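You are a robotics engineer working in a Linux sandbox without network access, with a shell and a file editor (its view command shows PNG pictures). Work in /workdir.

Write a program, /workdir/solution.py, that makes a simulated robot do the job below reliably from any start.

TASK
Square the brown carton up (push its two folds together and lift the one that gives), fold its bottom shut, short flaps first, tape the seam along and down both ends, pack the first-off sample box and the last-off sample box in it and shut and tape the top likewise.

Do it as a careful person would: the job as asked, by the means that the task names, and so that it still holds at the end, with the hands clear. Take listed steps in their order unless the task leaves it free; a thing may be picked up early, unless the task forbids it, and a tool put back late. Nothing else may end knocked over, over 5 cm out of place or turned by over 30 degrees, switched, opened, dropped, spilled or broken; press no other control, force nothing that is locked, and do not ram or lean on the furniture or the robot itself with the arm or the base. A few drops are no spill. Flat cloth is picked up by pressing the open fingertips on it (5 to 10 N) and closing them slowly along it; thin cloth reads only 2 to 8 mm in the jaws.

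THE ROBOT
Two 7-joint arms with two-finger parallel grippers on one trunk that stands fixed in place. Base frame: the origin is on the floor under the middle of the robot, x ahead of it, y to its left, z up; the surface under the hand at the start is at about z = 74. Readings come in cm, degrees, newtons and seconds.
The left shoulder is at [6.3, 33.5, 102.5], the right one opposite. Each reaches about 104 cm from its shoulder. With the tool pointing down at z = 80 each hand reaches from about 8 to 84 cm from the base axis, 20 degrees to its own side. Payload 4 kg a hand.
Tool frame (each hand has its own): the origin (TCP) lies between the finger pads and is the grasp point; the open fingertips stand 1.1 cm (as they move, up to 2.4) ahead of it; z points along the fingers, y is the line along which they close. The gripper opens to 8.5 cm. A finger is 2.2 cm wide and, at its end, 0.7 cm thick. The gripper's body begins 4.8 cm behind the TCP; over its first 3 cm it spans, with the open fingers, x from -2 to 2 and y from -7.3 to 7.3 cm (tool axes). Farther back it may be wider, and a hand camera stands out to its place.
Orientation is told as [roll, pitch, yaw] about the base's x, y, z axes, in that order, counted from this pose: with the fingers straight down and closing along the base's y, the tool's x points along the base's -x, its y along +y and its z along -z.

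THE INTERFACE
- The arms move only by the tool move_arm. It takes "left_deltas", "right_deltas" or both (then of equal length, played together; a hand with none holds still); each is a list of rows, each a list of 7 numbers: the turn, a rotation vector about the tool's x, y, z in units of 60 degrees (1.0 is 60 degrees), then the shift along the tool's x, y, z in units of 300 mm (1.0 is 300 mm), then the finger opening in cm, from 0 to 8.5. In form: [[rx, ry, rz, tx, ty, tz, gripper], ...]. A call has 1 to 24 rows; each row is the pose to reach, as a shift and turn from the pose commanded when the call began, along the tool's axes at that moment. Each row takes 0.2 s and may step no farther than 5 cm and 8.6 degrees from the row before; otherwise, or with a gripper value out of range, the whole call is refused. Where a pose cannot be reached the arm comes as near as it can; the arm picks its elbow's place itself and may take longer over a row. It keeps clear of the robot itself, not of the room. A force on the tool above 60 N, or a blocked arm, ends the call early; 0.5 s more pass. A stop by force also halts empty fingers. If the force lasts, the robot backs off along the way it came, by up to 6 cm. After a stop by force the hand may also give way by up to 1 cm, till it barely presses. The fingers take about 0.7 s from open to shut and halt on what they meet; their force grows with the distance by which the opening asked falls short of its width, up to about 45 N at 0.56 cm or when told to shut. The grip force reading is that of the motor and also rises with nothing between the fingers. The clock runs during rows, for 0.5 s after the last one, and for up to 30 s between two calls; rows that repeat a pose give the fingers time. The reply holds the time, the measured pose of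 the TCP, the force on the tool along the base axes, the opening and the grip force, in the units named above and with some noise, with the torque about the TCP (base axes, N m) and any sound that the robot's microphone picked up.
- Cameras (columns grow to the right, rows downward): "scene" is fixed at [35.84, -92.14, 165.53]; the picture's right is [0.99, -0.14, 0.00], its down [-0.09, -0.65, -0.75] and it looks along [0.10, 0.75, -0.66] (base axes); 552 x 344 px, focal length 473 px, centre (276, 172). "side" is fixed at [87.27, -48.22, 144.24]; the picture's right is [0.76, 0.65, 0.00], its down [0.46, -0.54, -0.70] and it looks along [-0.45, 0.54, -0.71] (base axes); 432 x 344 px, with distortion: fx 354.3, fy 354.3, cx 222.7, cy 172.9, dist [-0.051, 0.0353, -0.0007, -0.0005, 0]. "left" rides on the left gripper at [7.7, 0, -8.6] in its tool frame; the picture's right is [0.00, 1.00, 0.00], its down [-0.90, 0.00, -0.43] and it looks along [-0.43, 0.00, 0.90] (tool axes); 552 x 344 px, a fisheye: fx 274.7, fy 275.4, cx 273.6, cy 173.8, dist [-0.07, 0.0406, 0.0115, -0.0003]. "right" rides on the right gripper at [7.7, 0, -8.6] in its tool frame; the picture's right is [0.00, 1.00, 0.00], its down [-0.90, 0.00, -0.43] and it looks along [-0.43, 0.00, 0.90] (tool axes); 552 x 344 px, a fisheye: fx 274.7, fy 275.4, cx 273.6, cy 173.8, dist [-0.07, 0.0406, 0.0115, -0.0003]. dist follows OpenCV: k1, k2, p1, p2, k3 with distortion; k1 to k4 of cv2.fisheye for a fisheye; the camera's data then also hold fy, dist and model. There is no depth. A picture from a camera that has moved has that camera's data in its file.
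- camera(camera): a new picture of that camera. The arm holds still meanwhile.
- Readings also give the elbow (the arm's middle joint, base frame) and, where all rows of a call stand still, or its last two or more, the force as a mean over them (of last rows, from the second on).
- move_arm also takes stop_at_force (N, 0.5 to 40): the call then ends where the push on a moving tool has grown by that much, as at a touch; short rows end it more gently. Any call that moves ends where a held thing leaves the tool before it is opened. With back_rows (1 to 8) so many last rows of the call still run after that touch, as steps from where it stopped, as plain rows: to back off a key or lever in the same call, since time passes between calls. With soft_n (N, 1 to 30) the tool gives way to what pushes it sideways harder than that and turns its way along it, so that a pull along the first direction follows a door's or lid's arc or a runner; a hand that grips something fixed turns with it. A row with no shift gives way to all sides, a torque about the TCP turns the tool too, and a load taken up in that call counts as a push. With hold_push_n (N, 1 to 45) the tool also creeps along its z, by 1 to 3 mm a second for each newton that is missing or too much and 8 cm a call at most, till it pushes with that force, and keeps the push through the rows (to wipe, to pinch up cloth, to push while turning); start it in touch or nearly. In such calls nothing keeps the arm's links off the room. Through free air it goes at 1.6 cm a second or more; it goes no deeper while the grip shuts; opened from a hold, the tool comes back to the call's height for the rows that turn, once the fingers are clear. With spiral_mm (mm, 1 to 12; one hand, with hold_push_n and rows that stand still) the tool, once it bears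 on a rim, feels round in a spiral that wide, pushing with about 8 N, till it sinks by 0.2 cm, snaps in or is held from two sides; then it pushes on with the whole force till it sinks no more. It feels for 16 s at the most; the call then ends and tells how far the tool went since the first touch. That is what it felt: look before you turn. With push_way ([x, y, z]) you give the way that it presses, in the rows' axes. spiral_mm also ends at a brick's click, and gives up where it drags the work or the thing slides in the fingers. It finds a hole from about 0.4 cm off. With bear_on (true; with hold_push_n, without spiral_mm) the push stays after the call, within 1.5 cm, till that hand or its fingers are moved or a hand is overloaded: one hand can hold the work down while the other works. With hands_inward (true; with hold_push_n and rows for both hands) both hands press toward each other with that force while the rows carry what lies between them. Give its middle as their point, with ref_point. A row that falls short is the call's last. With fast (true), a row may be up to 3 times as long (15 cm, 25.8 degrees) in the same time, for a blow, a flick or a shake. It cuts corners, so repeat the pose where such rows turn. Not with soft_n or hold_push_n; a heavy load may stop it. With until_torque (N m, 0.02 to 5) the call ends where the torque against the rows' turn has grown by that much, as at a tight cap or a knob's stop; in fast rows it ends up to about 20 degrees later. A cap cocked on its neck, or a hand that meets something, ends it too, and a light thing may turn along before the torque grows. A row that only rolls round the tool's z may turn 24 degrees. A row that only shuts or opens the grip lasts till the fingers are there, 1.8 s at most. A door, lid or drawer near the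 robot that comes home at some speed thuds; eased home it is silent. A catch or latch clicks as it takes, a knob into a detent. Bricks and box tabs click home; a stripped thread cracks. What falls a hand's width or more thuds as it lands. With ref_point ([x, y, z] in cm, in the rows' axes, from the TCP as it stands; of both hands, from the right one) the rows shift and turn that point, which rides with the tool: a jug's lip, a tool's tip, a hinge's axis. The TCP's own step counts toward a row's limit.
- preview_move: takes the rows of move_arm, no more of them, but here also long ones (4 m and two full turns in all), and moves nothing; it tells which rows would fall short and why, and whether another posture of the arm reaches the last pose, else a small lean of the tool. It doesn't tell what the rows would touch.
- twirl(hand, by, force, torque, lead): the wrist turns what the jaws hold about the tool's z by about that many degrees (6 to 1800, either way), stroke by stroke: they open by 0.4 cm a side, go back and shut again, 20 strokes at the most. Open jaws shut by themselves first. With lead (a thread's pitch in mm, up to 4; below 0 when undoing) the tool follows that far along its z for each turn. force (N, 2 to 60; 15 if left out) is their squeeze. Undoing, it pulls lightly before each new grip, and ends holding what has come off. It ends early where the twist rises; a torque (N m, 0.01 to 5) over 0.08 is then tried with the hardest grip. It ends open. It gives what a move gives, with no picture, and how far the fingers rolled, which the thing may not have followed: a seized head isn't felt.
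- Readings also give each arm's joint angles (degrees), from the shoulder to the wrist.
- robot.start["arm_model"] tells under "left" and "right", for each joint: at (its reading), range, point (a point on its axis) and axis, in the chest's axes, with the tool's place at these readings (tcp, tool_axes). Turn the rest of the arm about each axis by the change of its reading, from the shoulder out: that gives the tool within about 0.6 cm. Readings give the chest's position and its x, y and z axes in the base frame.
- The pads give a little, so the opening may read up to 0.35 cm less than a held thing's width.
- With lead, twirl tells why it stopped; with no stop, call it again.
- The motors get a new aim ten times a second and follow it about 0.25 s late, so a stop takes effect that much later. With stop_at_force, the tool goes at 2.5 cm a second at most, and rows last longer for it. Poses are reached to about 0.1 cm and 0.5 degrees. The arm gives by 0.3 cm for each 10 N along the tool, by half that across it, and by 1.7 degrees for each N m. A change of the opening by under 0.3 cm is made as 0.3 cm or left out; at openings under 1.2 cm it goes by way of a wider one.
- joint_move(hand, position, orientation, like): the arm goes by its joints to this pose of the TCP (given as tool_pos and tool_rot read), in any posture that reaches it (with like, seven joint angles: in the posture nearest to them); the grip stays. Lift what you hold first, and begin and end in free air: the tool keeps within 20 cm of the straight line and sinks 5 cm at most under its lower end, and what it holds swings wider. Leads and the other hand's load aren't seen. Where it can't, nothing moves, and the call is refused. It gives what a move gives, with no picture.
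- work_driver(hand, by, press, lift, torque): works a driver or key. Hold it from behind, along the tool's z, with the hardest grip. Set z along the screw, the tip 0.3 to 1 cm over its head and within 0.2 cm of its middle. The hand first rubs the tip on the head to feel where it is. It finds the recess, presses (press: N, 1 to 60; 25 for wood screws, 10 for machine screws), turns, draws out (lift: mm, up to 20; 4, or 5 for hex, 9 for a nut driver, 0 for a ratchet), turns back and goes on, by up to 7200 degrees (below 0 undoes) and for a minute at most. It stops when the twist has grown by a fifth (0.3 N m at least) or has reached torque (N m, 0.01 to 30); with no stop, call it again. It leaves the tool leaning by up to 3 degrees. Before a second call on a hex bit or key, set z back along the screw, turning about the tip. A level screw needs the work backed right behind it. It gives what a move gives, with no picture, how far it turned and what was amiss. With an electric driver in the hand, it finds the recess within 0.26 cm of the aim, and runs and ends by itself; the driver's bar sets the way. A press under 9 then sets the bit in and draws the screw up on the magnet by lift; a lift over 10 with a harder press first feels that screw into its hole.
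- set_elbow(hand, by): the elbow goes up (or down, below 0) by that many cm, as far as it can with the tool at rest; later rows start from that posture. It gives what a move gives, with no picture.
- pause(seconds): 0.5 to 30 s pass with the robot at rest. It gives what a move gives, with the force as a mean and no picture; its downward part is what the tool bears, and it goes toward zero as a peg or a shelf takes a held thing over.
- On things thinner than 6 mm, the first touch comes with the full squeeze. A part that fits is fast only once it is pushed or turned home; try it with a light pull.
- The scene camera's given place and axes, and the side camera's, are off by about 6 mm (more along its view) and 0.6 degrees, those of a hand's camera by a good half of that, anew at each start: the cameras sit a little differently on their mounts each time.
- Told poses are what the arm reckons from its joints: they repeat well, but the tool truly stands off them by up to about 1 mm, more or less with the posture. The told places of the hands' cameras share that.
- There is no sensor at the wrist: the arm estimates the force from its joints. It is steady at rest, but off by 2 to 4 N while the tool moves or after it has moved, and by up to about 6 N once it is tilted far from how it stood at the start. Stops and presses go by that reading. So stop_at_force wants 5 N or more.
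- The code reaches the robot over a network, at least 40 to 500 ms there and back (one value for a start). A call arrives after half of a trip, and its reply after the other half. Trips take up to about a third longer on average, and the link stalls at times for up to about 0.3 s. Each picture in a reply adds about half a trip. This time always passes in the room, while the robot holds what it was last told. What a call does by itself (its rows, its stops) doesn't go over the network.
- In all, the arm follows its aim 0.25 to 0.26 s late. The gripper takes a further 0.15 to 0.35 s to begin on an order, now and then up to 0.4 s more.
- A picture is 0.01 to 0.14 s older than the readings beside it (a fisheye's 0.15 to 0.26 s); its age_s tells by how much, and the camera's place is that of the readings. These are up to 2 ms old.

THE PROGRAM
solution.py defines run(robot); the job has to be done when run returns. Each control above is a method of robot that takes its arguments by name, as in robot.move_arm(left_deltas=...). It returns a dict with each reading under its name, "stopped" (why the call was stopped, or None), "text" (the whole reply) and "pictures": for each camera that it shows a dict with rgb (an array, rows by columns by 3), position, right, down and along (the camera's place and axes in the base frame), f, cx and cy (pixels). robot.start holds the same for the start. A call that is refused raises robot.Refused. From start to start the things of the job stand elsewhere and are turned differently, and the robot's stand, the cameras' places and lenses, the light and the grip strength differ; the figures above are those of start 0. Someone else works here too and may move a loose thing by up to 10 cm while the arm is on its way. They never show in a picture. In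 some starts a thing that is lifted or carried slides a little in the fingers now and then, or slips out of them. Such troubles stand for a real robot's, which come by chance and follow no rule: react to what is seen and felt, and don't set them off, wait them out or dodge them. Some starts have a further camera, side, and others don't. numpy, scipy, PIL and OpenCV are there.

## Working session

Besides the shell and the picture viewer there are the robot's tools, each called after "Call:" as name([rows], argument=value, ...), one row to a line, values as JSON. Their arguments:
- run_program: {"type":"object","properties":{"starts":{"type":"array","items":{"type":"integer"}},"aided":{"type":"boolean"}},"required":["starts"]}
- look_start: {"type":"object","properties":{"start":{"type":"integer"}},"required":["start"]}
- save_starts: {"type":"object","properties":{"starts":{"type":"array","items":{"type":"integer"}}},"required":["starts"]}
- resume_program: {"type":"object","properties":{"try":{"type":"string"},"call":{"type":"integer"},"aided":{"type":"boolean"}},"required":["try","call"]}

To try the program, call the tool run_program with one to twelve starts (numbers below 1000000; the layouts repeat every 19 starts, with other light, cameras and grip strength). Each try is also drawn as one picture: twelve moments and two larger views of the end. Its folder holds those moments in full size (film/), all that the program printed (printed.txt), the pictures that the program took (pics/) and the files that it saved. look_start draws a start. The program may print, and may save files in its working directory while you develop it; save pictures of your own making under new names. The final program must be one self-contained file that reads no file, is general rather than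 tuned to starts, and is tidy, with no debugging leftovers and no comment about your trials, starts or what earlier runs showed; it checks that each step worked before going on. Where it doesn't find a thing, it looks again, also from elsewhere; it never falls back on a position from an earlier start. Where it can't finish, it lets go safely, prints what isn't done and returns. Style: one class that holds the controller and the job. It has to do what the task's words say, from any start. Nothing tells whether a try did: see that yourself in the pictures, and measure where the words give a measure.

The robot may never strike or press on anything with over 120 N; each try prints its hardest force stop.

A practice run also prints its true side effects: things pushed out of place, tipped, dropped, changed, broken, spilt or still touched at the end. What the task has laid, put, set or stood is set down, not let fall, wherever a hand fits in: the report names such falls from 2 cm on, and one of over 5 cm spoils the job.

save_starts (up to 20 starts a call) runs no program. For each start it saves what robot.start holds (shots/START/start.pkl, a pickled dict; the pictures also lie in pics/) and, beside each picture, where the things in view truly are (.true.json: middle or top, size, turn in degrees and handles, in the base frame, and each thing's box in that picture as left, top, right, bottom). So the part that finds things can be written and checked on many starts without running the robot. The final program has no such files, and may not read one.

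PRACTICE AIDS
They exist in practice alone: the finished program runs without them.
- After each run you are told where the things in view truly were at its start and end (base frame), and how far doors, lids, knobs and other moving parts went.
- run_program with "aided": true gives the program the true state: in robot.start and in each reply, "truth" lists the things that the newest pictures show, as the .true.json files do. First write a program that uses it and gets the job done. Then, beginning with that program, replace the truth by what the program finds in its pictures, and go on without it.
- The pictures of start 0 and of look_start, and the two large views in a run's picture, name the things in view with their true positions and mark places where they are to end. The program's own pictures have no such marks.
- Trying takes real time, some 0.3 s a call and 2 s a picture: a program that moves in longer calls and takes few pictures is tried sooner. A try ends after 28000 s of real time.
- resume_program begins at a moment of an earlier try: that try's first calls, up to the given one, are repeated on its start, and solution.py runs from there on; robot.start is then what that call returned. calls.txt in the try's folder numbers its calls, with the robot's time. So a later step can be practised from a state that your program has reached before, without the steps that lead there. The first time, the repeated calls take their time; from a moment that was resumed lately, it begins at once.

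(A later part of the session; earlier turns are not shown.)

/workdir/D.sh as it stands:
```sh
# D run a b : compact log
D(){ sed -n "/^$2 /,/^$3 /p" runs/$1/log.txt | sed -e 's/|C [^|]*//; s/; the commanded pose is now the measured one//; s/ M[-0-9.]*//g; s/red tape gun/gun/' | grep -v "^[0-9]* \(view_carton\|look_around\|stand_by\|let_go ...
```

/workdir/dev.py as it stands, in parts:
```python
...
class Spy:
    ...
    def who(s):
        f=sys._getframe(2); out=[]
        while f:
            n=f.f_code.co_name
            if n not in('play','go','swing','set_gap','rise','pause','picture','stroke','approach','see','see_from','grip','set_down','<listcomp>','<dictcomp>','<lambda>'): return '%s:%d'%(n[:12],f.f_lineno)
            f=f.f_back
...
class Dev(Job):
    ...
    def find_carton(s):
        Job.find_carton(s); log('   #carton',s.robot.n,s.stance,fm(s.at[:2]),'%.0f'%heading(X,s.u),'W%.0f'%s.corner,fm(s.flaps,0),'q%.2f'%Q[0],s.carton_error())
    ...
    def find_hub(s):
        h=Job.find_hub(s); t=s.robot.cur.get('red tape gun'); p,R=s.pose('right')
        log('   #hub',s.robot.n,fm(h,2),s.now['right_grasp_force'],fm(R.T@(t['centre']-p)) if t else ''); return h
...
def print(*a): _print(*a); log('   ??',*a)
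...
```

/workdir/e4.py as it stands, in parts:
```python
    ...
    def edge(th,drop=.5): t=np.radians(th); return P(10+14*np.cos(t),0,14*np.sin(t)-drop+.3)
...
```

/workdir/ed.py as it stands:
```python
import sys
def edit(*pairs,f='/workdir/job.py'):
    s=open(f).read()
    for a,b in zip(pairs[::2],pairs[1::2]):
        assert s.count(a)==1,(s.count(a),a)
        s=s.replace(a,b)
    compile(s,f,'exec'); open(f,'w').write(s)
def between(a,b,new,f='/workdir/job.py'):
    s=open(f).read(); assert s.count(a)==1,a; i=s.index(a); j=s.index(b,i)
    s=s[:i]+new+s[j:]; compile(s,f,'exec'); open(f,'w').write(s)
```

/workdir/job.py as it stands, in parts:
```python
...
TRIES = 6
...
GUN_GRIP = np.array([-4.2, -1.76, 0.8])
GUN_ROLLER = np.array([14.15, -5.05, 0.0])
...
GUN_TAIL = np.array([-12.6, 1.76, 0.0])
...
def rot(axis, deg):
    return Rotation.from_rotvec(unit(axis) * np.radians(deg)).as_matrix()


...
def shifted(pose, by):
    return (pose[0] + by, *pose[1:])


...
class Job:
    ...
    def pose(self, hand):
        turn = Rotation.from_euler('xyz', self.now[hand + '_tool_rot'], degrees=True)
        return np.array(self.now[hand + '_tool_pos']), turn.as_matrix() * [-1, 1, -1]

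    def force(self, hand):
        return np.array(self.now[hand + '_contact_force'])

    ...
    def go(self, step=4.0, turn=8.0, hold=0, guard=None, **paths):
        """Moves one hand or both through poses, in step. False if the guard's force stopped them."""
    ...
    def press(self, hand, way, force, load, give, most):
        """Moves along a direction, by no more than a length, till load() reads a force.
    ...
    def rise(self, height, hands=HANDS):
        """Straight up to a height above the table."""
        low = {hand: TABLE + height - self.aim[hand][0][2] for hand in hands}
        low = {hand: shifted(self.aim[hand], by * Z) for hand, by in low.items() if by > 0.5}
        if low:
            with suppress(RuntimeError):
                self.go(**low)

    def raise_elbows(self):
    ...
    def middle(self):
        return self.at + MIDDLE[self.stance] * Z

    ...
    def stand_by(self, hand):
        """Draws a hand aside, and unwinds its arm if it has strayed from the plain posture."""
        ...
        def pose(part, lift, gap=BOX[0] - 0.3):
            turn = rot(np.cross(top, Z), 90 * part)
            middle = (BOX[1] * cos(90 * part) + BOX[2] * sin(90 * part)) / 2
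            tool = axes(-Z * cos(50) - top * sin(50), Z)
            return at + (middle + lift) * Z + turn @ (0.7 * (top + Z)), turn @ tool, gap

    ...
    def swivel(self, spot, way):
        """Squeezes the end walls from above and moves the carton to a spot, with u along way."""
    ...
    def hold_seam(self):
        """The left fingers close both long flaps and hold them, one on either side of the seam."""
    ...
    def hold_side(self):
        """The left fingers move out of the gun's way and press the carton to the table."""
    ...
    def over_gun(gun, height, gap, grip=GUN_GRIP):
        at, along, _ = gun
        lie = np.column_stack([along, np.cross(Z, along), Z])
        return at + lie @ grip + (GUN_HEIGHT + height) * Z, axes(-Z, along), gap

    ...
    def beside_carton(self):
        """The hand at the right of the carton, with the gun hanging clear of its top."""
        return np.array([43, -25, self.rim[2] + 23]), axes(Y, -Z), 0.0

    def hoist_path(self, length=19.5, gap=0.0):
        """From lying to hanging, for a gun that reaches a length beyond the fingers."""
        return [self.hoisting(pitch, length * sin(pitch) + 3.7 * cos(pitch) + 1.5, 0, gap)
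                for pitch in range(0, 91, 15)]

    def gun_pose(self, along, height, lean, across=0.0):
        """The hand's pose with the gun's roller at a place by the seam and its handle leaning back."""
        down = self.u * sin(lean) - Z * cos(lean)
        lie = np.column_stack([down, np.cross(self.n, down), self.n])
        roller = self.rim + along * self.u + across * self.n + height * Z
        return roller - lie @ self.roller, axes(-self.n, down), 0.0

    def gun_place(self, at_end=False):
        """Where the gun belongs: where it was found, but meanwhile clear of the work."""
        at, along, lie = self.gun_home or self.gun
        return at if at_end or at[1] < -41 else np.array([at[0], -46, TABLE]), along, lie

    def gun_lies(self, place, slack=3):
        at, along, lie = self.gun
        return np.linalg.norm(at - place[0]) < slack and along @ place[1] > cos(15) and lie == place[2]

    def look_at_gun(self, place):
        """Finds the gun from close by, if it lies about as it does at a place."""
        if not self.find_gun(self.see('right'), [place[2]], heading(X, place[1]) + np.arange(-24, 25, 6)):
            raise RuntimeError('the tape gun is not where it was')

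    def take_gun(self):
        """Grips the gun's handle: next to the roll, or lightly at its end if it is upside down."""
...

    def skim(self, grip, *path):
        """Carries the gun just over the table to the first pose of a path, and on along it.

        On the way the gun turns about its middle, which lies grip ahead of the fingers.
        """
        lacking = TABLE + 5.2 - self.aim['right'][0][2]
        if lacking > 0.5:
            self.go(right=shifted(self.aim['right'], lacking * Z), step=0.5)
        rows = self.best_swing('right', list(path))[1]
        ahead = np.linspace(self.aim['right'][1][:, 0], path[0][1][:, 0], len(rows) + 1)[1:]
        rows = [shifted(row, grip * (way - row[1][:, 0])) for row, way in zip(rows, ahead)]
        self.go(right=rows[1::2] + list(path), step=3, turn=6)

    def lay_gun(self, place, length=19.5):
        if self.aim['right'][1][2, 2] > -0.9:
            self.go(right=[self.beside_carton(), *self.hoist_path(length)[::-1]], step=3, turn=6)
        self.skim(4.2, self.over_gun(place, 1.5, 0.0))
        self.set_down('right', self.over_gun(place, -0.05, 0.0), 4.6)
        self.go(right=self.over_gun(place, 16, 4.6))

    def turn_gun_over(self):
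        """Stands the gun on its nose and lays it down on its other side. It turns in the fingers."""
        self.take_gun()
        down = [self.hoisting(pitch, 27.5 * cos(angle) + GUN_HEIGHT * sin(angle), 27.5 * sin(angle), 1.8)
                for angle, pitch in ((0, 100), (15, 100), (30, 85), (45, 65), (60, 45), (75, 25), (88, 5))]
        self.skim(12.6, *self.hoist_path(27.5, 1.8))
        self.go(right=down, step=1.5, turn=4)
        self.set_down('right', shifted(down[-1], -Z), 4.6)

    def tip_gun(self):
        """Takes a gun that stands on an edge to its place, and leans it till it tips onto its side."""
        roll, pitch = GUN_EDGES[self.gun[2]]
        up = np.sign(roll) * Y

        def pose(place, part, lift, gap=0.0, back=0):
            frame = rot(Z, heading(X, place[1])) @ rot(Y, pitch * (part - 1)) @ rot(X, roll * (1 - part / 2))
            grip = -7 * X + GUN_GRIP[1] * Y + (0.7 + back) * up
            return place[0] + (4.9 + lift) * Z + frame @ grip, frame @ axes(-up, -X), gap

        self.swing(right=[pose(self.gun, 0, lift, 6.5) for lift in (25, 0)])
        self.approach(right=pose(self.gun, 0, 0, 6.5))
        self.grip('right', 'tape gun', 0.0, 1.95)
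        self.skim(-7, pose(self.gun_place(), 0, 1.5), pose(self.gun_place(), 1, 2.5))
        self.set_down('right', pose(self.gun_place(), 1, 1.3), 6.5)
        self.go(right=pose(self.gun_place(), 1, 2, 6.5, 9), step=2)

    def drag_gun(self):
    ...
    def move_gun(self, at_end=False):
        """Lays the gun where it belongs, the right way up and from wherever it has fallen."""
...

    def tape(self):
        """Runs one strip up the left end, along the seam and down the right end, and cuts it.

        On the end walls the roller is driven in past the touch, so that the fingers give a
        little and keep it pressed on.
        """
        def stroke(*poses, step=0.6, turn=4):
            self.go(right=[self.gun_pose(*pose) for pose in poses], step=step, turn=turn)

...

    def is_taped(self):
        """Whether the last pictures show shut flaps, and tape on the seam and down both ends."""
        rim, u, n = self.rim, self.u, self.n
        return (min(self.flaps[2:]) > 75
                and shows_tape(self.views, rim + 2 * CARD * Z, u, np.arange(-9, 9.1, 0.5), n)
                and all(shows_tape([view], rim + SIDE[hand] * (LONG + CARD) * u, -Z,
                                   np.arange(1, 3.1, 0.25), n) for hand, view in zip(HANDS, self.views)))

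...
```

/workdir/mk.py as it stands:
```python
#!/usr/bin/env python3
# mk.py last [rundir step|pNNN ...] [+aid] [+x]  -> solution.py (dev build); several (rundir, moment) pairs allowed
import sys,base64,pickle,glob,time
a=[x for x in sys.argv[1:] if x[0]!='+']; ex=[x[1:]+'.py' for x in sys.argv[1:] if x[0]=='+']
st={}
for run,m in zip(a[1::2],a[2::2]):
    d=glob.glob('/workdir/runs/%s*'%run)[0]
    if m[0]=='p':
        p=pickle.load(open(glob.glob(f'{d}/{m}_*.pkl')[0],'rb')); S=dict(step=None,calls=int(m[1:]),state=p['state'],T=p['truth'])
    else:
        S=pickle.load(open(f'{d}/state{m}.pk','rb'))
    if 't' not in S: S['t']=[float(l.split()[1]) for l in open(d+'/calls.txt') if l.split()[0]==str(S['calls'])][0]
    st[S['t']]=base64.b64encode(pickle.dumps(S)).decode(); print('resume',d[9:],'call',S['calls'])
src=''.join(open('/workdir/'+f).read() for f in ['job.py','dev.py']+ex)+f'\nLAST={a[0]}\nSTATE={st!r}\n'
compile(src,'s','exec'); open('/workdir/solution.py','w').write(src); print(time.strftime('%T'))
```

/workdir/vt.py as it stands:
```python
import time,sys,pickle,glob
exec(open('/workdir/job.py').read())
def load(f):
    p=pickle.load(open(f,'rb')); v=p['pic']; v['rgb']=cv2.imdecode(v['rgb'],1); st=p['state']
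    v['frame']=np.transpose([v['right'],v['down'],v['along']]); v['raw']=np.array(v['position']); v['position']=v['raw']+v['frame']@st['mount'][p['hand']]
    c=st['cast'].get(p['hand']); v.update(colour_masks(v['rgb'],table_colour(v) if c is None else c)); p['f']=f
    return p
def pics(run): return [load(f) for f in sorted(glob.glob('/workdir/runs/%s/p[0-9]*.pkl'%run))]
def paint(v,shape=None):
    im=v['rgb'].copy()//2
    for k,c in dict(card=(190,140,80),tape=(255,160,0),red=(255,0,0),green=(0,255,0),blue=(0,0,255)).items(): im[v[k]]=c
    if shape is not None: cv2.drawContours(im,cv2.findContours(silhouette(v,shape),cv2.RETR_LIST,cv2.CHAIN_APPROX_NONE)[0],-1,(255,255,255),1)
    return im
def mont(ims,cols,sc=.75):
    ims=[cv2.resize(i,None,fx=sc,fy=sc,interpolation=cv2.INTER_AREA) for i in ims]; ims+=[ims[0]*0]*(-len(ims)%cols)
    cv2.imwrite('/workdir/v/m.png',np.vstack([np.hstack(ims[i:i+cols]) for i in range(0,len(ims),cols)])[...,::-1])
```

```bash
cd /workdir && cat > t11.py <<'E'
import pickle,glob,sys
for r in sys.argv[1:]:
    last=None
    for f in sorted(glob.glob('/workdir/runs/%s/p[0-9]*.pkl'%r)):
        p=pickle.load(open(f,'rb')); t=p['truth'].get('leaflet')
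        k=t and (tuple(t['centre']),t['yaw'])
        if 'leaflet' in p['seen'] or k!=last: print(f.split('/')[-1][1:4],end='* ' if 'leaflet' in p['seen'] else ' ')
        if k!=last: print(k,end=' ')
        last=k
    print('\n',{k:v for k,v in t.items() if k!='box'})
E
python3 t11.py 043_start14 043_start26 043_start8; sed -n '/^446 /,/^452 /p' runs/043_start14/log.txt | sed -e 's/|C [^|]*//; s/ M[-0-9.]*//g' | grep -v '!q' | cut -c1-170; grep -h "leaflet" runs/0[34]*/log.txt | wc -l;  grep "@@.*leaflet" runs/0[34]*/log.txt | sed 's/runs.//; s/.log.txt: *//' | cut -c1-120
```

```text
008* ((76.2, -5.7, 87.3), -102.0) 009* 012* 013* 016* 017* 020* 023* 034* 038* 041* 052* 056* 057* 066* 067* 086* 087* 098* 099* 108* 109* 125* 126* 136* 137* 167* 168* 180* 193* 197* 198* 260* 261* 271* 272* 283* 284* 296* 297* 316* 317* 324* 336* 337* 346* 347* 363* 364* 374* 375* 451* ((80.8, -5.9, 87.3), -88.0) 452* 480* 481* 510* 511* 540* 541* 603* 604* 
 {'name': 'leaflet', 'centre': [80.8, -5.9, 87.3], 'size': [42.0, 19.3, 26.5], 'yaw': -88.0, 'tilt': 0, 'foot_top_z': [74.0, 100.5]}
009* ((77.4, -10.8, 87.3), -94.0) 010* 021* 024* 087* 088* 137* 138* 201* 202* 316* 317* 351 ((78.8, -11.1, 87.3), -97.0) 426* 427* 493* 494* 
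 {'name': 'leaflet', 'centre': [78.8, -11.1, 87.3], 'size': [42.0, 19.3, 26.5], 'yaw': -97.0, 'tilt': 0, 'foot_top_z': [74.0, 100.5]}
009* ((80.7, -1.5, 87.3), -98.0) 010* 013* 014* 017* 018* 042* 053* 086* 087* 136* 137* 177* 178* 242* ((81.2, -1.5, 87.3), -97.0) 243* 291* 292* 296* 299* 355* 356* 377* 378* 398* 399* 484* 485* 
 {'name': 'leaflet', 'centre': [81.2, -1.5, 87.3], 'size': [42.0, 19.3, 26.5], 'yaw': -97.0, 'tilt': 0, 'foot_top_z': [74.0, 100.5]}
446 let_go:1306 t1141 |r 52.8,-55.5,86.0 F0,1,0 g6.53 || r -38,74,-18,28,-4,118,-120
   >> 446 let_go:1306 right hand out of reach, approached as far as the arm can: row 1 (row 1: joint 6 at its end (1 is at the shoulder); short by 2.2 cm and 1.0 degrees)
447 stand_by:686 t1143 |l 44.0,34.9,105.9 F0,1,2 g8.53 || l 9,10,15,93,-3,77,-84
448 stand_by:686 t1146 |r 44.0,-34.9,106.0 F0,-1,-0 g8.53 || r -31,13,-35,92,8,78,-95
   @@ 449 leaflet [76.2, -5.7, 87.3] -102.0 -> [80.8, -5.9, 87.3] -88.0 0
449 view_carton:575 t1148 |l 50.9,11.0,104.0 F-1,1,1 g8.53 |r 35.3,-11.4,104.0 F1,1,-0 g8.53 || l 20,29,1,70,-11,84,-72 r -0,3,-34,107,-3,61,-158
   #carton 452 upright 43.0,-0.2 -150 W90 92,88,56,52 q0.97 err -0.23,0.06 0.0
453 look_around:525 t1155 |l 45.0,29.8,109.0 F-2,1,2 g8.53 |r 45.1,-30.0,108.9 F2,-1,-1 g8.53 || l 15,11,13,86,-2,83,-92 r -18,13,-28,85,6,84,-101
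457 look_around:525 t1160 |l 45.0,6.0,109.0 F-1,2,1 g8.53 |r 45.1,-55.8,109.0 F-0,0,0 g8.53 || l 37,22,5,70,-2,87,-123 r -42,20,-18,74,6,86,-65
   #gun 460 True q0.89 57.2,-51.1 right way up err 0.05,0.22 -0.2 tilt 0
461 take_gun:1121 t1172 |r 53.8,-54.1,101.7 F1,-1,0 g4.59 || r -45,36,-41,69,23,82,25
462 take_gun:1122 t1173 |r 53.8,-54.0,93.7 F1,-0,-0 g4.59 || r -45,40,-38,79,25,70,22
   #gun 464 True q0.96 57.4,-51.1 right way up err 0.20,0.23 -0.3 tilt 0
465 take_gun:1126 t1180 |r 53.9,-54.1,83.7 F0,0,0 g4.59 || r -44,47,-35,86,30,57,18
   #gun 467 True q0.98 57.5,-51.1 right way up err 0.31,0.18 -0.0 tilt 0
468 take_gun:1133 t1185 |r 53.9,-54.0,77.7 F2,0,-0 g4.59 || r -42,52,-32,89,34,50,15
469 take_gun:1135 t1187 |r 53.9,-54.0,77.7 F0,-0,1 g2.21 || r -42,52,-32,89,34,50,15
470 skim:1144 t1189 |r 53.9,-54.1,79.2 F1,0,-5 g2.21 || r -43,51,-33,88,33,52,16 |||G 57.2,-51.3,78.4 18.0 0
471 skim:1148 t1190 |r 53.9,-52.0,79.2 F1,0,-4 g2.21 || r -43,51,-37,90,36,52,26 |||G 56.3,-48.4,78.4 33.0 0
472 lay_gun:1154 t1193 |r 53.8,-52.0,77.7 F1,-1,-4 g2.21 || r -42,52,-36,91,37,50,26 |||G 56.2,-48.4,76.9 33.0 0
473 lay_gun:1154 t1195 |r 53.8,-52.0,77.6 F0,-1,-0 g4.62 || r -42,52,-36,91,37,50,26
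474 lay_gun:1155 t1197 |r 53.8,-52.0,93.6 F2,0,-0 g4.62 || r -46,40,-44,81,28,70,33
   #gun 476 True q0.96 56.6,-48.1 right way up err 0.26,0.25 -0.1 tilt 0
477 view_carton:575 t1200 |r 53.8,-52.0,98.9 F1,-1,-1 g4.62 || r -46,37,-45,75,26,78,35
478 view_carton:575 t1206 |l 50.9,10.9,104.1 F-1,2,1 g8.53 |r 35.3,-11.5,104.0 F1,-0,-0 g8.53 || l 18,29,-2,71,-10,84,-74 r -3,3,-37,106,-2,61,-158
   #carton 481 upright 43.0,-0.2 -150 W90 90,90,54,53 q0.97 err -0.18,0.14 -0.4
482 stand_by:686 t1212 |r 44.1,-34.8,105.9 F0,0,-1 g8.53 || r -25,12,-28,92,6,78,-93
483 hold_seam:1054 t1218 |l 40.9,-1.0,96.1 F-2,0,2 g7.04 || l 28,32,-38,89,35,69,59
484 hold_seam:1054 t1219 |l 40.1,-2.0,95.5 F-1,-1,1 g7.04 || l 29,34,-42,89,39,72,69
485 hold_seam:1055 t1225 |l 40.0,-2.1,86.9 F-1,2,13 g3.67 || l 32,40,-37,96,46,60,61
486 take_gun:1121 t1228 |r 54.0,-51.9,101.6 F1,0,-0 g4.62 || r -46,37,-47,71,26,83,35
487 take_gun:1122 t1230 |r 54.0,-52.0,93.7 F-0,-1,-2 g4.62 || r -46,41,-46,80,30,71,31
   #gun 489 True q0.96 56.5,-48.2 right way up err 0.17,0.23 -0.1 tilt 0
490 take_gun:1126 t1237 |r 53.9,-52.0,83.7 F2,-0,-1 g4.62 || r -45,48,-42,88,35,58,26
   #gun 492 True q0.98 56.6,-48.2 right way up err 0.28,0.24 0.4 tilt 0
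493 take_gun:1133 t1242 |r 53.9,-51.9,77.7 F0,0,-2 g4.62 || r -43,53,-37,90,39,51,24
494 take_gun:1135 t1245 |r 53.9,-52.0,77.7 F0,0,1 g2.21 || r -43,53,-37,90,39,51,24
   #hub 496 7.95,-2.71,-1.75 40.2 3.9,-1.7,0.8
497 skim:1144 t1248 |r 53.9,-52.0,79.2 F0,-0,-6 g2.21 || r -44,51,-38,90,38,52,25 |||G 56.3,-48.5,78.4 33.0 0
498 skim:1148 t1254 |r 45.6,-41.2,79.2 F-1,-1,-6 g2.21 || r -14,35,-3,114,4,31,-88 |||G 47.0,-45.5,78.3 -96.0 2
499 skim:1148 t1257 |r 45.0,-41.0,86.7 F0,0,1 g0.00 || r -45,28,-20,116,-24,38,-75 |||G 42.6,-42.3,76.9 -113.0 0
   >> 499 skim:1148 stopped in row 10 (right hand): the held thing left the tool; the commanded pose is now the measured one
   ?? While trying to tape the top: the tape gun is not in the fingers.
500 let_go:1303 t1259 |r 45.0,-41.0,86.7 F0,-0,1 g2.01 || r -45,28,-20,116,-24,38,-75
501 let_go:1305 t1261 |r 44.2,-42.5,92.4 F-1,-0,0 g2.01 || r -47,22,-18,112,-22,50,-76
502 let_go:1303 t1262 |l 40.0,-2.2,87.2 F-2,0,8 g3.64 || l 32,40,-38,96,45,61,61
503 let_go:1305 t1264 |l 39.0,-2.6,92.8 F-1,1,0 g3.60 || l 32,35,-40,92,41,68,65
504 let_go:1306 t1266 |l 39.0,-2.6,101.7 F-3,1,2 g3.60 |r 44.2,-42.4,102.0 F1,1,1 g2.01 || l 31,30,-43,82,36,80,73 r -46,14,-17,102,-22,67,-82
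505 stand_by:686 t1271 |l 43.0,27.6,104.9 F-2,0,2 g8.53 || l 6,8,-4,97,2,72,-53
506 stand_by:686 t1273 |l 44.0,35.1,105.7 F-1,1,1 g8.53 || l 1,10,6,93,-1,77,-85
507 stand_by:686 t1276 |r 44.1,-35.0,106.0 F1,0,0 g8.53 || r -23,12,-25,92,5,78,-93
508 view_carton:575 t1278 |l 50.9,11.3,103.8 F-0,2,2 g8.53 |r 35.2,-11.4,104.0 F0,0,-1 g8.53 || l 14,29,-9,71,-6,83,-76 r -1,3,-35,107,-3,61,-158
   #carton 511 upright 43.0,-0.2 -150 W90 88,91,54,53 q0.97 err -0.21,0.12 0.1
512 look_around:525 t1285 |l 45.1,30.0,108.6 F-1,2,2 g8.53 |r 45.0,-29.9,109.0 F1,-0,-2 g8.53 || l 7,11,3,87,-1,82,-93 r -18,13,-29,86,6,83,-101
516 look_around:525 t1290 |l 45.0,6.2,108.7 F-1,1,2 g8.53 |r 45.0,-55.8,109.1 F-0,0,0 g8.53 || l 31,22,-5,71,2,86,-126 r -43,20,-18,74,6,86,-65
   #gun 519 True q0.90 42.5,-42.4 right way up err -0.06,-0.14 0.4 tilt 0
520 take_gun:1121 t1302 |r 42.5,-37.9,101.7 F0,0,-0 g4.62 || r -24,11,-19,100,4,69,-109
521 take_gun:1122 t1303 |r 42.5,-37.9,93.6 F1,0,-0 g4.62 || r -24,17,-21,110,8,55,-113
   #gun 523 True q0.96 42.4,-42.3 right way up err -0.15,-0.02 0.2 tilt 0
524 take_gun:1126 t1310 |r 42.4,-37.8,83.7 F0,-0,-1 g4.62 || r -21,28,-17,118,14,36,-119
   #gun 526 True q0.97 42.4,-42.3 right way up err -0.21,0.01 -0.1 tilt 0
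527 take_gun:1133 t1316 |r 42.5,-37.8,77.6 F1,-1,-0 g4.62 || r -16,35,-12,121,17,26,-122
528 take_gun:1135 t1318 |r 42.5,-37.9,77.7 F0,0,2 g2.21 || r -17,35,-12,121,17,26,-122
529 skim:1144 t1320 |r 42.5,-37.7,79.2 F-0,-0,-5 g2.21 || r -18,33,-15,120,17,29,-122 |||G 42.6,-42.1,78.5 -113.0 0
530 skim:1148 t1326 |r 51.4,-50.0,79.1 F1,-1,-5 g2.21 || r -49,53,-50,96,49,54,-3 |||G 54.7,-47.3,78.3 17.0 1
531 skim:1148 t1327 |r 53.8,-52.0,79.2 F-0,1,-4 g2.21 || r -50,57,-53,90,51,60,16 |||G 56.2,-48.4,78.4 33.0 0
532 lay_gun:1154 t1329 |r 53.9,-52.0,77.7 F1,-0,-3 g2.21 || r -50,58,-52,90,52,58,15 |||G 56.2,-48.4,76.9 33.0 0
533 lay_gun:1154 t1332 |r 53.9,-52.0,77.7 F0,0,-0 g4.62 || r -50,58,-52,90,52,58,15
534 lay_gun:1155 t1333 |r 53.8,-51.9,93.7 F1,0,-2 g4.62 || r -53,47,-61,80,41,76,23
   #gun 536 True q0.96 56.4,-48.2 right way up err 0.16,0.23 0.4 tilt 0
537 view_carton:575 t1336 |r 53.8,-51.9,99.0 F0,-0,-1 g4.62 || r -52,44,-62,75,38,83,26
538 view_carton:575 t1342 |l 50.9,11.2,103.8 F-1,3,1 g8.53 |r 35.1,-11.4,104.0 F0,-0,0 g8.53 || l 12,29,-12,71,-5,83,-77 r -16,4,-51,107,-1,61,-159
   #carton 541 upright 43.1,-0.1 -150 W90 92,89,55,54 q0.97 err -0.16,0.15 0.0
542 stand_by:686 t1349 |r 44.0,-34.9,106.0 F-0,-1,-1 g8.53 || r -33,13,-38,92,8,78,-96
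543 hold_seam:1054 t1355 |l 40.4,-1.4,95.5 F-3,1,2 g7.11 || l 23,36,-50,89,43,73,58
544 hold_seam:1054 t1356 |l 40.1,-1.8,95.1 F-2,1,2 g7.11 || l 25,37,-51,89,45,75,64
545 hold_seam:1055 t1361 |l 40.0,-2.0,86.9 F-4,3,19 g3.60 || l 27,44,-47,96,52,65,56
546 take_gun:1121 t1366 |r 53.8,-51.9,101.8 F1,-0,-2 g4.62 || r -50,40,-57,71,33,85,31
547 take_gun:1122 t1367 |r 53.8,-52.0,93.6 F1,-0,-0 g4.62 || r -51,45,-56,80,37,74,26
   #gun 549 True q0.96 56.4,-48.2 right way up err 0.21,0.23 0.4 tilt 0
550 take_gun:1126 t1373 |r 53.8,-51.9,83.7 F0,1,0 g4.62 || r -49,51,-50,88,43,62,21
   #gun 552 True q0.98 56.4,-48.2 right way up err 0.22,0.20 0.6 tilt 0
553 take_gun:1133 t1379 |r 53.9,-51.9,77.7 F0,1,-0 g4.62 || r -47,56,-46,90,47,55,19
554 take_gun:1135 t1381 |r 53.8,-51.9,77.8 F-1,-1,3 g2.21 || r -47,56,-46,90,47,55,19
   #hub 556 7.90,-2.66,-1.75 39.7 3.8,-1.7,0.8
557 skim:1144 t1384 |r 53.8,-52.0,79.1 F1,-1,-5 g2.21 || r -48,55,-48,90,47,57,19 |||G 56.2,-48.5,78.3 33.0 0
558 skim:1148 t1390 |r 45.6,-41.2,79.2 F1,1,-5 g2.21 || r -21,36,-13,114,15,32,-98 |||G 46.9,-45.4,78.4 -96.0 1
559 skim:1148 t1395 |r 44.7,-38.7,96.8 F1,0,-3 g2.21 || r -88,73,-56,110,-33,58,-46 |||G 46.6,-38.8,92.7 -124.0 89
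560 skim:1148 t1397 |r 43.0,-24.9,107.3 F1,1,-2 g2.21 || r -70,63,-66,107,-35,67,-59 |||G 44.8,-24.2,103.3 -108.0 89
561 tape:1243 t1401 |r 56.6,6.8,105.8 F-0,2,-3 g2.21 || r -6,79,-63,46,-28,85,-74 |||G 58.1,8.5,101.9 22.0 89
   #hub 563 7.80,-2.56,-1.55 40.1 4.0,-1.7,0.8
564 tape:1248 t1404 |r 56.4,6.3,98.7 F1,0,-3 g2.21 || r -6,84,-61,47,-26,84,-68 |||G 57.9,8.0,94.8 22.0 89
565 tape:1250 t1406 |r 55.4,5.6,98.7 F0,0,-2 g2.21 || r -8,83,-61,52,-27,82,-67 |||G 56.8,7.3,94.8 22.0 89
566 press:480 t1407 |r 55.0,5.5,98.7 F4,1,-4 g2.21 || r -9,83,-61,53,-26,82,-66 |||G 56.5,7.2,94.9 23.0 89
567 press:480 t1408 |r 54.9,5.4,98.7 F3,2,-4 g2.21 || r -9,83,-61,54,-26,82,-66 |||G 56.4,7.1,94.9 24.0 89
568 tape:1252 t1410 |r 54.3,4.9,98.8 F7,5,-4 g2.24 || r -10,83,-61,56,-26,81,-64 |||G 55.9,6.7,95.0 27.0 90
   >> 568 tape:1252 heard: rip
569 tape:1253 t1413 |r 53.7,4.6,103.6 F3,3,-3 g2.24 || r -12,78,-63,58,-28,80,-68 |||G 55.3,6.4,99.8 29.0 90
   >> 569 tape:1253 heard: rip, rip
570 tape:1255 t1415 |r 53.3,4.5,104.1 F2,1,2 g2.24 || r -12,78,-63,59,-28,80,-68 |||G 54.9,6.2,100.2 30.0 90
571 tape:1261 t1416 |r 51.8,3.7,104.1 F1,1,5 g2.21 || r -14,77,-63,64,-28,78,-68 |||G 53.3,5.4,100.2 30.0 90
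   >> 571 tape:1261 heard: rip
572 tape:1263 t1418 |r 50.1,2.7,103.9 F1,1,4 g2.21 || r -17,76,-63,69,-30,76,-68 |||G 51.4,4.4,100.0 29.0 90
   >> 572 tape:1263 heard: rip
573 hold_side:1065 t1420 |l 39.9,-1.9,90.0 F-1,-0,1 g3.47 || l 26,41,-48,94,49,68,59 |||G 51.4,4.4,100.0 29.0 90
574 hold_side:1066 t1421 |l 36.0,5.1,92.0 F-0,0,1 g3.47 || l 17,31,-54,107,45,64,58 |||G 51.4,4.4,100.0 29.0 90
575 hold_side:1067 t1424 |l 39.4,6.3,90.9 F-3,0,0 g8.47 || l -21,46,-84,119,64,49,146 |||G 51.4,4.3,100.0 29.0 90
576 hold_side:1068 t1426 |l 40.3,4.6,86.2 F-2,-1,1 g8.47 || l -13,49,-75,120,72,44,138 |||G 51.4,4.3,100.0 29.0 90
577 press:480 t1427 |l 40.4,4.6,85.8 F-3,2,6 g8.53 || l -13,49,-74,120,73,43,138 |||G 51.4,4.3,100.0 29.0 90
578 press:480 t1428 |l 40.4,4.5,85.8 F-4,4,13 g8.57 || l -13,49,-74,120,74,43,138 |||G 51.4,4.3,100.0 29.0 90
579 tape:1265 t1430 |r 48.9,1.9,103.6 F2,0,4 g2.21 || r -18,74,-62,73,-31,75,-71 |||G 49.8,3.4,99.5 -149.0 90
   >> 579 tape:1265 heard: rip
580 press:480 t1431 |r 48.9,1.9,103.6 F3,-0,6 g2.21 || r -18,74,-62,73,-31,75,-71 |||G 49.8,3.4,99.5 -149.0 90
581 tape:1267 t1433 |r 46.8,0.8,103.1 F1,1,5 g2.21 || r -21,74,-61,79,-32,73,-74 |||G 47.4,2.0,98.9 -149.0 90
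   >> 581 tape:1267 heard: rip
582 tape:1269 t1438 |r 35.1,-6.0,102.7 F0,-1,-2 g2.21 || r -37,72,-67,106,-28,62,-54 |||G 36.5,-4.3,98.9 25.0 90
   >> 582 tape:1269 heard: rip, rip
583 tape:1269 t1444 |r 24.6,-12.1,97.7 F-4,-1,-4 g2.24 || r -53,84,-70,124,-10,52,-19 |||G 27.8,-9.4,96.0 30.0 90
   >> 583 tape:1269 heard: rip
584 tape:1269 t1445 |r 23.2,-12.9,96.3 F-3,-1,-3 g2.24 || r -55,87,-70,126,-5,51,-15 |||G 26.4,-10.1,95.1 30.0 90
585 tape:1271 t1449 |r 24.0,-12.4,93.4 F-7,-5,-3 g2.31 || r -53,90,-67,123,-3,52,-14 |||G 27.2,-9.6,91.9 30.0 90
   >> 585 tape:1271 heard: rip, snap, rip
586 tape:1272 t1451 |r 26.7,-10.9,96.3 F-2,-1,-4 g2.24 || r -49,83,-68,120,-12,53,-24 |||G 29.5,-8.3,94.0 30.0 90
   >> 586 tape:1272 heard: snap
587 tape:1273 t1453 |r 27.0,-10.7,105.5 F0,0,-4 g2.21 || r -50,70,-74,120,-26,58,-42 |||G 29.2,-8.5,102.1 29.0 90
588 tape:1274 t1454 |l 38.4,8.1,93.2 F-4,2,-0 g8.47 || l -26,44,-90,120,59,51,148 |||G 29.2,-8.5,102.1 29.0 90
589 tape:1275 t1456 |r 39.0,-17.8,106.6 F-0,2,-4 g2.21 || r -48,68,-66,94,-25,83,-61 |||G 40.3,-16.1,102.7 27.0 90
590 lay_gun:1152 t1462 |r 45.0,-41.0,89.6 F-0,0,-4 g2.21 || r -68,34,-42,115,-20,41,-73 |||G 45.0,-44.4,86.5 -121.0 35
591 lay_gun:1152 t1464 |r 45.1,-41.0,79.2 F1,1,-4 g2.21 || r -16,35,-6,115,7,31,-114 |||G 44.5,-45.4,78.3 -121.0 0
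592 skim:1148 t1470 |r 50.9,-49.5,79.2 F0,1,-5 g2.21 || r -46,49,-42,98,41,49,-5 |||G 54.6,-47.3,78.4 9.0 0
593 skim:1148 t1472 |r 53.8,-52.0,79.2 F0,2,-5 g2.21 || r -48,55,-48,90,46,56,19 |||G 56.3,-48.4,78.3 33.0 0
594 lay_gun:1154 t1474 |r 53.9,-52.0,77.8 F-0,0,-2 g2.21 || r -48,56,-47,90,47,55,19 |||G 56.3,-48.3,76.9 33.0 0
595 lay_gun:1154 t1476 |r 53.9,-52.0,77.7 F-0,0,-0 g4.62 || r -48,56,-46,90,47,55,19
596 lay_gun:1155 t1478 |r 53.8,-51.9,93.7 F0,2,-0 g4.62 || r -51,45,-56,80,37,74,26
   #gun 598 True q0.97 56.6,-48.1 right way up err 0.26,0.22 0.0 tilt 0
599 view_carton:575 t1481 |l 38.3,8.0,98.8 F-3,1,-1 g8.47 |r 53.8,-51.9,99.1 F1,-0,-1 g4.62 || l -30,42,-98,114,51,59,154 r -51,41,-57,75,34,81,29
600 view_carton:575 t1486 |l 46.7,10.1,102.1 F-2,1,0 g8.47 |r 35.2,-11.4,104.0 F0,-1,-0 g8.53 || l -6,25,-41,87,6,68,10 r -11,4,-46,106,-1,61,-159
601 view_carton:575 t1490 |l 51.0,11.2,103.8 F-1,1,-0 g8.47 |r 35.2,-11.4,104.0 F0,-0,-1 g8.53 || l 11,30,-15,71,-3,83,-78 r -11,4,-46,106,-1,61,-159
   #carton 604 upright 43.3,-0.1 -150 W90 90,97,105,92 q0.97 err -0.15,0.15 0.1
== 16 put the tape gun back call 604 20:15:53
== end call 604
19
033_start12@@ 85 leaflet [68.3, -25.1, 87.3] -77.0 -> [68.8, -25.0, 87.3] -78.0 0
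037_start10@@ 339 leaflet [73.5, -13.6, 87.3] -79.0 -> [78.2, -12.6, 87.3] -74.0 0
037_start12@@ 61 leaflet [68.3, -25.1, 87.3] -77.0 -> [68.8, -25.0, 87.3] -78.0 0
039_start2@@ 304 leaflet [72.7, -12.5, 87.3] -80.0 -> [81.2, -9.2, 87.3] -90.0 0
041_start17@@ 306 leaflet [77.1, -14.4, 87.3] -95.0 -> [81.1, -15.1, 87.3] -90.0 0
042_start4@@ 273 leaflet [75.4, -19.7, 87.3] -91.0 -> [76.0, -19.5, 87.3] -89.0 0
042_start4@@ 607 leaflet [76.0, -19.5, 87.3] -89.0 -> [77.0, -19.3, 87.3] -88.0 0
043_start14@@ 449 leaflet [76.2, -5.7, 87.3] -102.0 -> [80.8, -5.9, 87.3] -88.0 0
043_start26@@ 347 leaflet [77.4, -10.8, 87.3] -94.0 -> [78.8, -11.1, 87.3] -97.0 0
043_start8@@ 240 leaflet [80.7, -1.5, 87.3] -98.0 -> [81.2, -1.5, 87.3] -97.0 0
```

```bash
cd /workdir && cat > e.py <<'E'
exec(open('ed.py').read())
between("    def tape(self):","    def is_taped(self):",'''    def stroke(self, *poses, step=0.6, turn=4):
        self.go(right=[self.gun_pose(*pose) for pose in poses], step=step, turn=turn)

    def bear(self, pose, way, force, load, give):
        """Presses the roller on; where it then is tells how the gun sits in the hand."""
        self.press('right', way, force, load, give, 1.8)
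        point, tool, _ = self.gun_pose(*pose)
        self.roller = self.roller + (point - self.aim['right'][0]) @ tool * [1, -1, -1]

    def bring_gun(self):
        """Brings the gun to the carton's left end, and allows for a small slide in the fingers."""
        def slide():
            by = self.find_hub() - hub
            if np.linalg.norm(by) > 0.9:
                raise RuntimeError('the tape gun has slid in the fingers')
            return by

        self.take_gun()
        hub, self.roller = self.find_hub(), GUN_ROLLER - GUN_GRIP
        self.skim(GUN_GRIP, *self.hoist_path(), self.beside_carton())
        slide()
        self.stroke((-12, 4, -5, 6), (-13.5, 3, -5), step=3, turn=6)
        self.roller = self.roller + slide() * [1, -1, -1.7]
        self.stroke((-13, -4, -5), (-13, -4, -5), step=2)

    def tape_left_end(self):
        """Sticks the tape's end on the wall and rolls it up and over the edge.

        The roller is driven in past the touch, so that the fingers give a little and keep it
        pressed on. They are forced apart like this for as long as it is behind the edge.
        """
        def twist():
            return np.array(self.now['right_moment']) @ self.n

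        def is_free_at(along, step):
            self.stroke((along, 1.05, -5), step=step)
            return twist() - slack < 0.45 and self.now['right_finger_gap'] < gap + 0.06

        slack, gap = twist(), self.now['right_finger_gap']
        self.stroke((-11.7, -4, -5), step=0.4)
        self.bear((-11.35, -4, -5), self.u, 2.5, lambda: (twist() - slack) / 0.18, 0.14)
        self.stroke((-10.35, -4, -5), step=0.2)
        self.stroke((-9.95, 0, -5), (-9.95, 0.7, -5), step=0.4)
        for _ in range(2 * TRIES):
            if is_free_at(-9.6, 0.2) and is_free_at(-8, 0.4):
                return
            self.roller = self.roller + 0.3 * X
        raise RuntimeError('the roller does not come over the edge')

    def tape_seam(self, weight):
        """Rolls the tape along the seam, feeling for the top at three places on the way."""
        def bear_down(pose):
            self.stroke(pose)
            self.bear(pose, -Z, 10, lambda: self.force('right')[2] - weight, 0.04)

        bear_down((-8, 1.05, -5))
        self.stroke((-5, 1.05, -2))
        self.hold_side()
        bear_down((-2, 1.05, 3))
        bear_down((2, 1.05, 8))

    def tape_right_end(self):
        """Rolls the tape over the edge and down the wall, and tilts the blade into it."""
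        self.stroke((9, 1.05, 8), (10.2, 1, 5), (10.8, 0.5, 0), (11, 0, -8),
                    (10.9, -0.6, -18), (10.8, -0.9, -35), (10.7, -1.2, -54))
        self.stroke((10.1, -1.2, -54), (9.5, -4.2, -54), step=0.3)
        self.stroke((9.7, -4.2, -50), (10, -4.2, -46), (10.3, -4.2, -42), (10.9, -4.2, -38), turn=2)
        self.stroke((14, -4.2, -35), (16, 3, -20), step=2)

    def tape(self):
        """Runs one strip up the left end, along the seam and down the right end, and cuts it."""
        if not self.gun_lies(self.gun_place()):
            self.move_gun()
            self.find_carton()
        self.swivel(self.tape_spot, rot(Z, 210) @ X)
        self.stand_by('right')
        self.hold_seam()
        self.bring_gun()
        weight = self.force('right')[2]
        self.tape_left_end()
        self.tape_seam(weight)
        self.tape_right_end()
        self.go(left=shifted(self.aim['left'], 8 * Z - 4 * self.n))
        self.stroke((14, 4, -5, 12), step=3, turn=6)
        place = self.gun_place(self.stance == 'upright')
        self.lay_gun(place)
        self.look_at_gun(place)
        self.find_carton()

''')
edit('''        On the way the gun turns about its middle, which lies grip ahead of the fingers.
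''','''        On the way the gun, which is held at grip, turns about its middle.
''',
'''shifted(row, grip * (way - row[1][:, 0]))''','''shifted(row, ahead * (way - row[1][:, 0]))''',
'''        ahead = np.linspace(self.aim['right'][1][:, 0], path[0][1][:, 0], len(rows) + 1)[1:]
''','''        ways = np.linspace(self.aim['right'][1][:, 0], path[0][1][:, 0], len(rows) + 1)[1:]
''','for row, way in zip(rows, ahead)]','for row, way in zip(rows, ways)]',
'''    def skim(self, grip, *path):''','''    def skim(self, ahead, *path):''',
'''        On the way the gun, which is held at grip, turns about its middle.
''','''        On the way the gun turns about its middle, which lies so far ahead of the fingers.
''',
'self.skim(GUN_GRIP, *self.hoist_path()','self.skim(-GUN_GRIP[0], *self.hoist_path()',
'self.skim(4.2, self.over_gun(place','self.skim(-GUN_GRIP[0], self.over_gun(place',
'self.skim(12.6, *self','self.skim(-GUN_TAIL[0], *self',
'''        self.go(right=pose(self.gun_place(), 1, 2, 6.5, 9), step=2)
''','''        with suppress(RuntimeError):
            self.go(right=pose(self.gun_place(), 1, 2, 6.5, 9), step=2)
''')
E
python3 e.py; sed -i "s/'grip','set_down',/'grip','set_down','bear','is_free_at','bear_down',/" dev.py; grep -n "tape:" tp.py; ls runs/043_start8/state*; grep "^==" runs/043_start8/log.txt
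```

```text
8:        if re.match(r'\d+ tape:',l): taped=True
runs/043_start8/state0.pk
runs/043_start8/state1.pk
runs/043_start8/state2.pk
runs/043_start8/state3.pk
runs/043_start8/state4.pk
runs/043_start8/state5.pk
runs/043_start8/state6.pk
runs/043_start8/state7.pk
== 0 find the things call 0 19:48:36
== 1 move the boxes out of the way call 18 19:50:22
== 2 lay the tape gun aside call 53 19:51:23
== 3 square the carton up call 53 19:51:23
== 4 stand it on its top flaps call 87 19:52:55
== 5 fold the short bottom flaps call 99 19:53:30
== 6 fold the long bottom flaps call 109 19:54:02
== 7 tape the bottom call 126 19:54:52
== GAVE UP
```

```bash
cd /workdir && ./mk.py 7 043_start8 7
```

```text
resume runs/043_start8 call 126
20:30:01
```

Call:
resume_program(try="043_start8", call=126, aided=true)

```text
start 8: the program ran to its end; ended at 613 s after 135 calls; force stops 0; side effects: none; picture: runs/044_start8/film.png
truly, at the start (base frame, cm): brown carton middle [56.1, -2.6, 74.2], turned -106.0 degrees; first-off sample box middle [43.5, 25.0, 77.4], turned -2.0 degrees; brown carton inside top [51.9, -1.4, 81.3], turned -106.0 degrees; last-off sample box middle [49.2, 13.7, 77.4], turned 87.0 degrees; brown carton back wall middle [52.3, -16.1, 75.1], turned to 178.0 degrees (shut 90.0, open 0.0); brown carton right wall middle [51.5, -19.0, 74.4], turned to 2.0 degrees (shut 90.0, open 0.0); brown carton back bottom flap middle [44.0, -13.7, 75.1], turned to 0.0 degrees (shut 90.0, open 0.0); brown carton back top flap middle [60.6, -18.4, 75.1], turned to 0.0 degrees (shut 90.0, open 0.0); brown carton right bottom flap middle [43.5, -16.7, 74.4], turned to -0.0 degrees (shut 90.0, open 0.0); brown carton right top flap middle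 [59.4, -21.2, 74.4], turned to -0.0 degrees (shut 90.0, open 0.0); brown carton left bottom flap middle [49.0, 2.6, 74.8], turned to 0.0 degrees (shut 90.0, open 0.0); brown carton front bottom flap middle [47.8, -0.2, 74.2], turned to 0.0 degrees (shut 90.0, open 0.0); brown carton left wall middle [57.0, 0.3, 74.8], turned to 2.0 degrees (shut 90.0, open 0.0); brown carton front top flap middle [64.4, -5.0, 74.2], turned to 0.0 degrees (shut 90.0, open 0.0); red tape gun middle [47.5, -43.3, 76.9], turned 12.0 degrees; brown carton left top flap middle [64.9, -2.0, 74.8], turned to 0.0 degrees (shut 90.0, open 0.0)
truly, at the end (base frame, cm): brown carton middle [39.1, 6.3, 86.1], turned -150.0 degrees; first-off sample box middle [44.1, 29.0, 77.4], turned 0.0 degrees; brown carton inside top [42.7, 0.1, 90.6], turned -150.0 degrees; last-off sample box middle [57.3, 28.9, 77.4], turned 0.0 degrees; brown carton right bottom flap middle [37.0, -3.3, 90.8], turned to 90.0 degrees (shut 90.0, open 0.0); brown carton left bottom flap middle [48.4, 3.4, 90.8], turned to 90.0 degrees (shut 90.0, open 0.0); brown carton back bottom flap middle [44.5, -3.1, 91.2], turned to 90.3 degrees (shut 90.0, open 0.0); brown carton front bottom flap middle [40.9, 3.2, 91.2], turned to 90.3 degrees (shut 90.0, open 0.0); brown carton left wall middle [51.5, 5.2, 86.1], turned to 89.9 degrees (shut 90.0, open 0.0); brown carton right wall middle [33.9, -5.1, 86.1], turned to 89.9 degrees (shut 90.0, open 0.0); brown carton back wall middle [46.3, -6.2, 86.1], turned to 90.1 degrees (shut 90.0, open 0.0); brown carton right top flap middle [33.9, -5.1, 77.9], turned to -0.0 degrees (shut 90.0, open 0.0); brown carton left top flap middle [51.5, 5.2, 77.9], turned to 0.0 degrees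 (shut 90.0, open 0.0); brown carton back top flap middle [46.3, -6.1, 77.5], turned to 1.1 degrees (shut 90.0, open 0.0); brown carton front top flap middle [39.1, 6.2, 77.5], turned to 1.0 degrees (shut 90.0, open 0.0); leaflet middle [80.7, -1.5, 87.3], turned -98.0 degrees
truly, parts that move: brown carton back wall turns from 90 (shut) to 0 (open) degrees: 178 at the start, 45 to 178 on the way, 90.1 at the end; brown carton right wall turns from 90 (shut) to 0 (open) degrees: 2 at the start, 2 to 135 on the way, 89.9 at the end; brown carton back bottom flap turns from 90 (shut) to 0 (open) degrees: 0 at the start, 0 to 90.3 on the way, 90.3 at the end; brown carton back top flap turns from 90 (shut) to 0 (open) degrees: 0 at the start, 0 to 1.8 on the way, 1.1 at the end; brown carton right bottom flap turns from 90 (shut) to 0 (open) degrees: -0 at the start, -0 to 112.9 on the way, 90 at the end; brown carton right top flap turns from 90 (shut) to 0 (open) degrees: -0 at the start, -0 to -0 on the way, -0 at the end; brown carton left bottom flap turns from 90 (shut) to 0 (open) degrees: 0 at the start, 0 to 112.7 on the way, 90 at the end; brown carton front bottom flap turns from 90 (shut) to 0 (open) degrees: 0 at the start, 0 to 90.3 on the way, 90.3 at the end
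While trying to tape the bottom: the tape gun has slid in the fingers.
```

```bash
cd /workdir && grep -E "#hub|tape_|bring_gun" runs/044_start8/log.txt | grep -v '>>' | sed -e 's/|C [^|]*//; s/ || r [-0-9,]*//' | cut -c1-130; ./tp.py 044
```

```text
   #hub 156 7.80,-2.86,-2.00 23.1 4.2,-1.8,0.9
   #hub 162 8.05,-2.96,-0.75 22.8 4.4,-1.7,1.5
   #hub 203 7.85,-2.86,-2.05 22.5 4.3,-1.8,0.8
   #hub 209 7.95,-2.96,-1.30 22.4 4.4,-1.8,1.2
210 bring_gun:1235 t513 |r 56.6,6.7,112.6 F-5,-2,-3 g2.21 M0.34 |||G 57.9,8.7,108.4 68.0 94
   #hub 212 8.00,-2.96,-1.25 22.7 4.5,-1.8,1.2
213 bring_gun:1237 t516 |r 56.8,5.1,105.8 F-6,-2,-3 g2.21 M0.29 |||G 58.0,7.1,101.5 72.0 94
214 tape_left_en:1253 t518 |r 55.7,4.4,105.8 F-5,-2,-4 g2.21 M0.31 |||G 56.9,6.5,101.5 72.0 94
217 tape_left_en:1255 t522 |r 54.5,3.8,105.8 F-2,-2,-4 g2.29 M1.08 |||G 55.9,6.0,101.6 59.0 95
218 tape_left_en:1256 t525 |r 54.0,3.6,110.5 F-3,-1,-2 g2.31 M0.79 |||G 55.5,5.8,106.4 57.0 95
219 tape_left_en:1258 t527 |r 53.6,3.4,110.9 F-4,-0,-0 g2.31 M0.69 |||G 55.2,5.6,106.8 58.0 95
220 tape_left_en:1258 t528 |r 53.6,3.4,111.1 F-4,-2,-3 g2.31 M0.72 |||G 55.1,5.5,106.9 58.0 95
221 tape_left_en:1258 t529 |r 53.5,3.3,111.5 F-6,-4,-1 g2.21 M0.32 |||G 54.7,5.4,107.1 74.0 95
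222 tape_left_en:1258 t530 |r 52.2,2.5,111.5 F-4,-2,-0 g2.21 M0.22 |||G 53.4,4.6,107.1 74.0 94
223 tape_seam:1269 t532 |r 52.2,2.6,111.5 F-4,-2,-0 g2.21 M0.27 |||G 53.4,4.6,107.1 74.0 94
225 tape_seam:1270 t534 |r 50.4,1.6,111.4 F-6,-2,3 g2.21 M0.25 |||G 51.4,3.5,106.9 101.0 94
234 tape_seam:1272 t548 |r 49.2,0.8,111.1 F-7,-3,-6 g2.21 M0.41 |||G 49.9,2.6,106.5 156.0 95
237 tape_seam:1273 t552 |r 47.0,-0.2,110.5 F-5,-2,4 g2.21 M0.18 |||G 47.3,1.3,105.8 -178.0 95
239 tape_right_e:1277 t559 |r 35.3,-7.0,109.9 F-8,-3,-4 g2.21 M0.00 |||G 36.6,-5.0,105.6 66.0 94
240 tape_right_e:1277 t565 |r 24.9,-12.8,104.7 F-9,-5,-4 g2.31 M-0.22 |||G 28.1,-9.8,102.6 35.0 93
241 tape_right_e:1277 t566 |r 23.4,-13.7,103.4 F-8,-4,-3 g2.37 M-0.10 |||G 26.8,-10.5,101.8 35.0 93
242 tape_right_e:1279 t570 |r 24.3,-13.1,100.3 F-10,-4,-3 g2.52 M-0.27 |||G 27.7,-10.0,98.3 35.0 93
243 tape_right_e:1280 t572 |r 26.9,-11.7,103.4 F-6,-2,-4 g2.37 M0.11 |||G 29.8,-8.8,100.5 36.0 93
244 tape_right_e:1281 t574 |r 27.1,-11.6,112.6 F-6,-2,-3 g2.21 M0.23 |||G 29.4,-9.0,108.7 42.0 94
```

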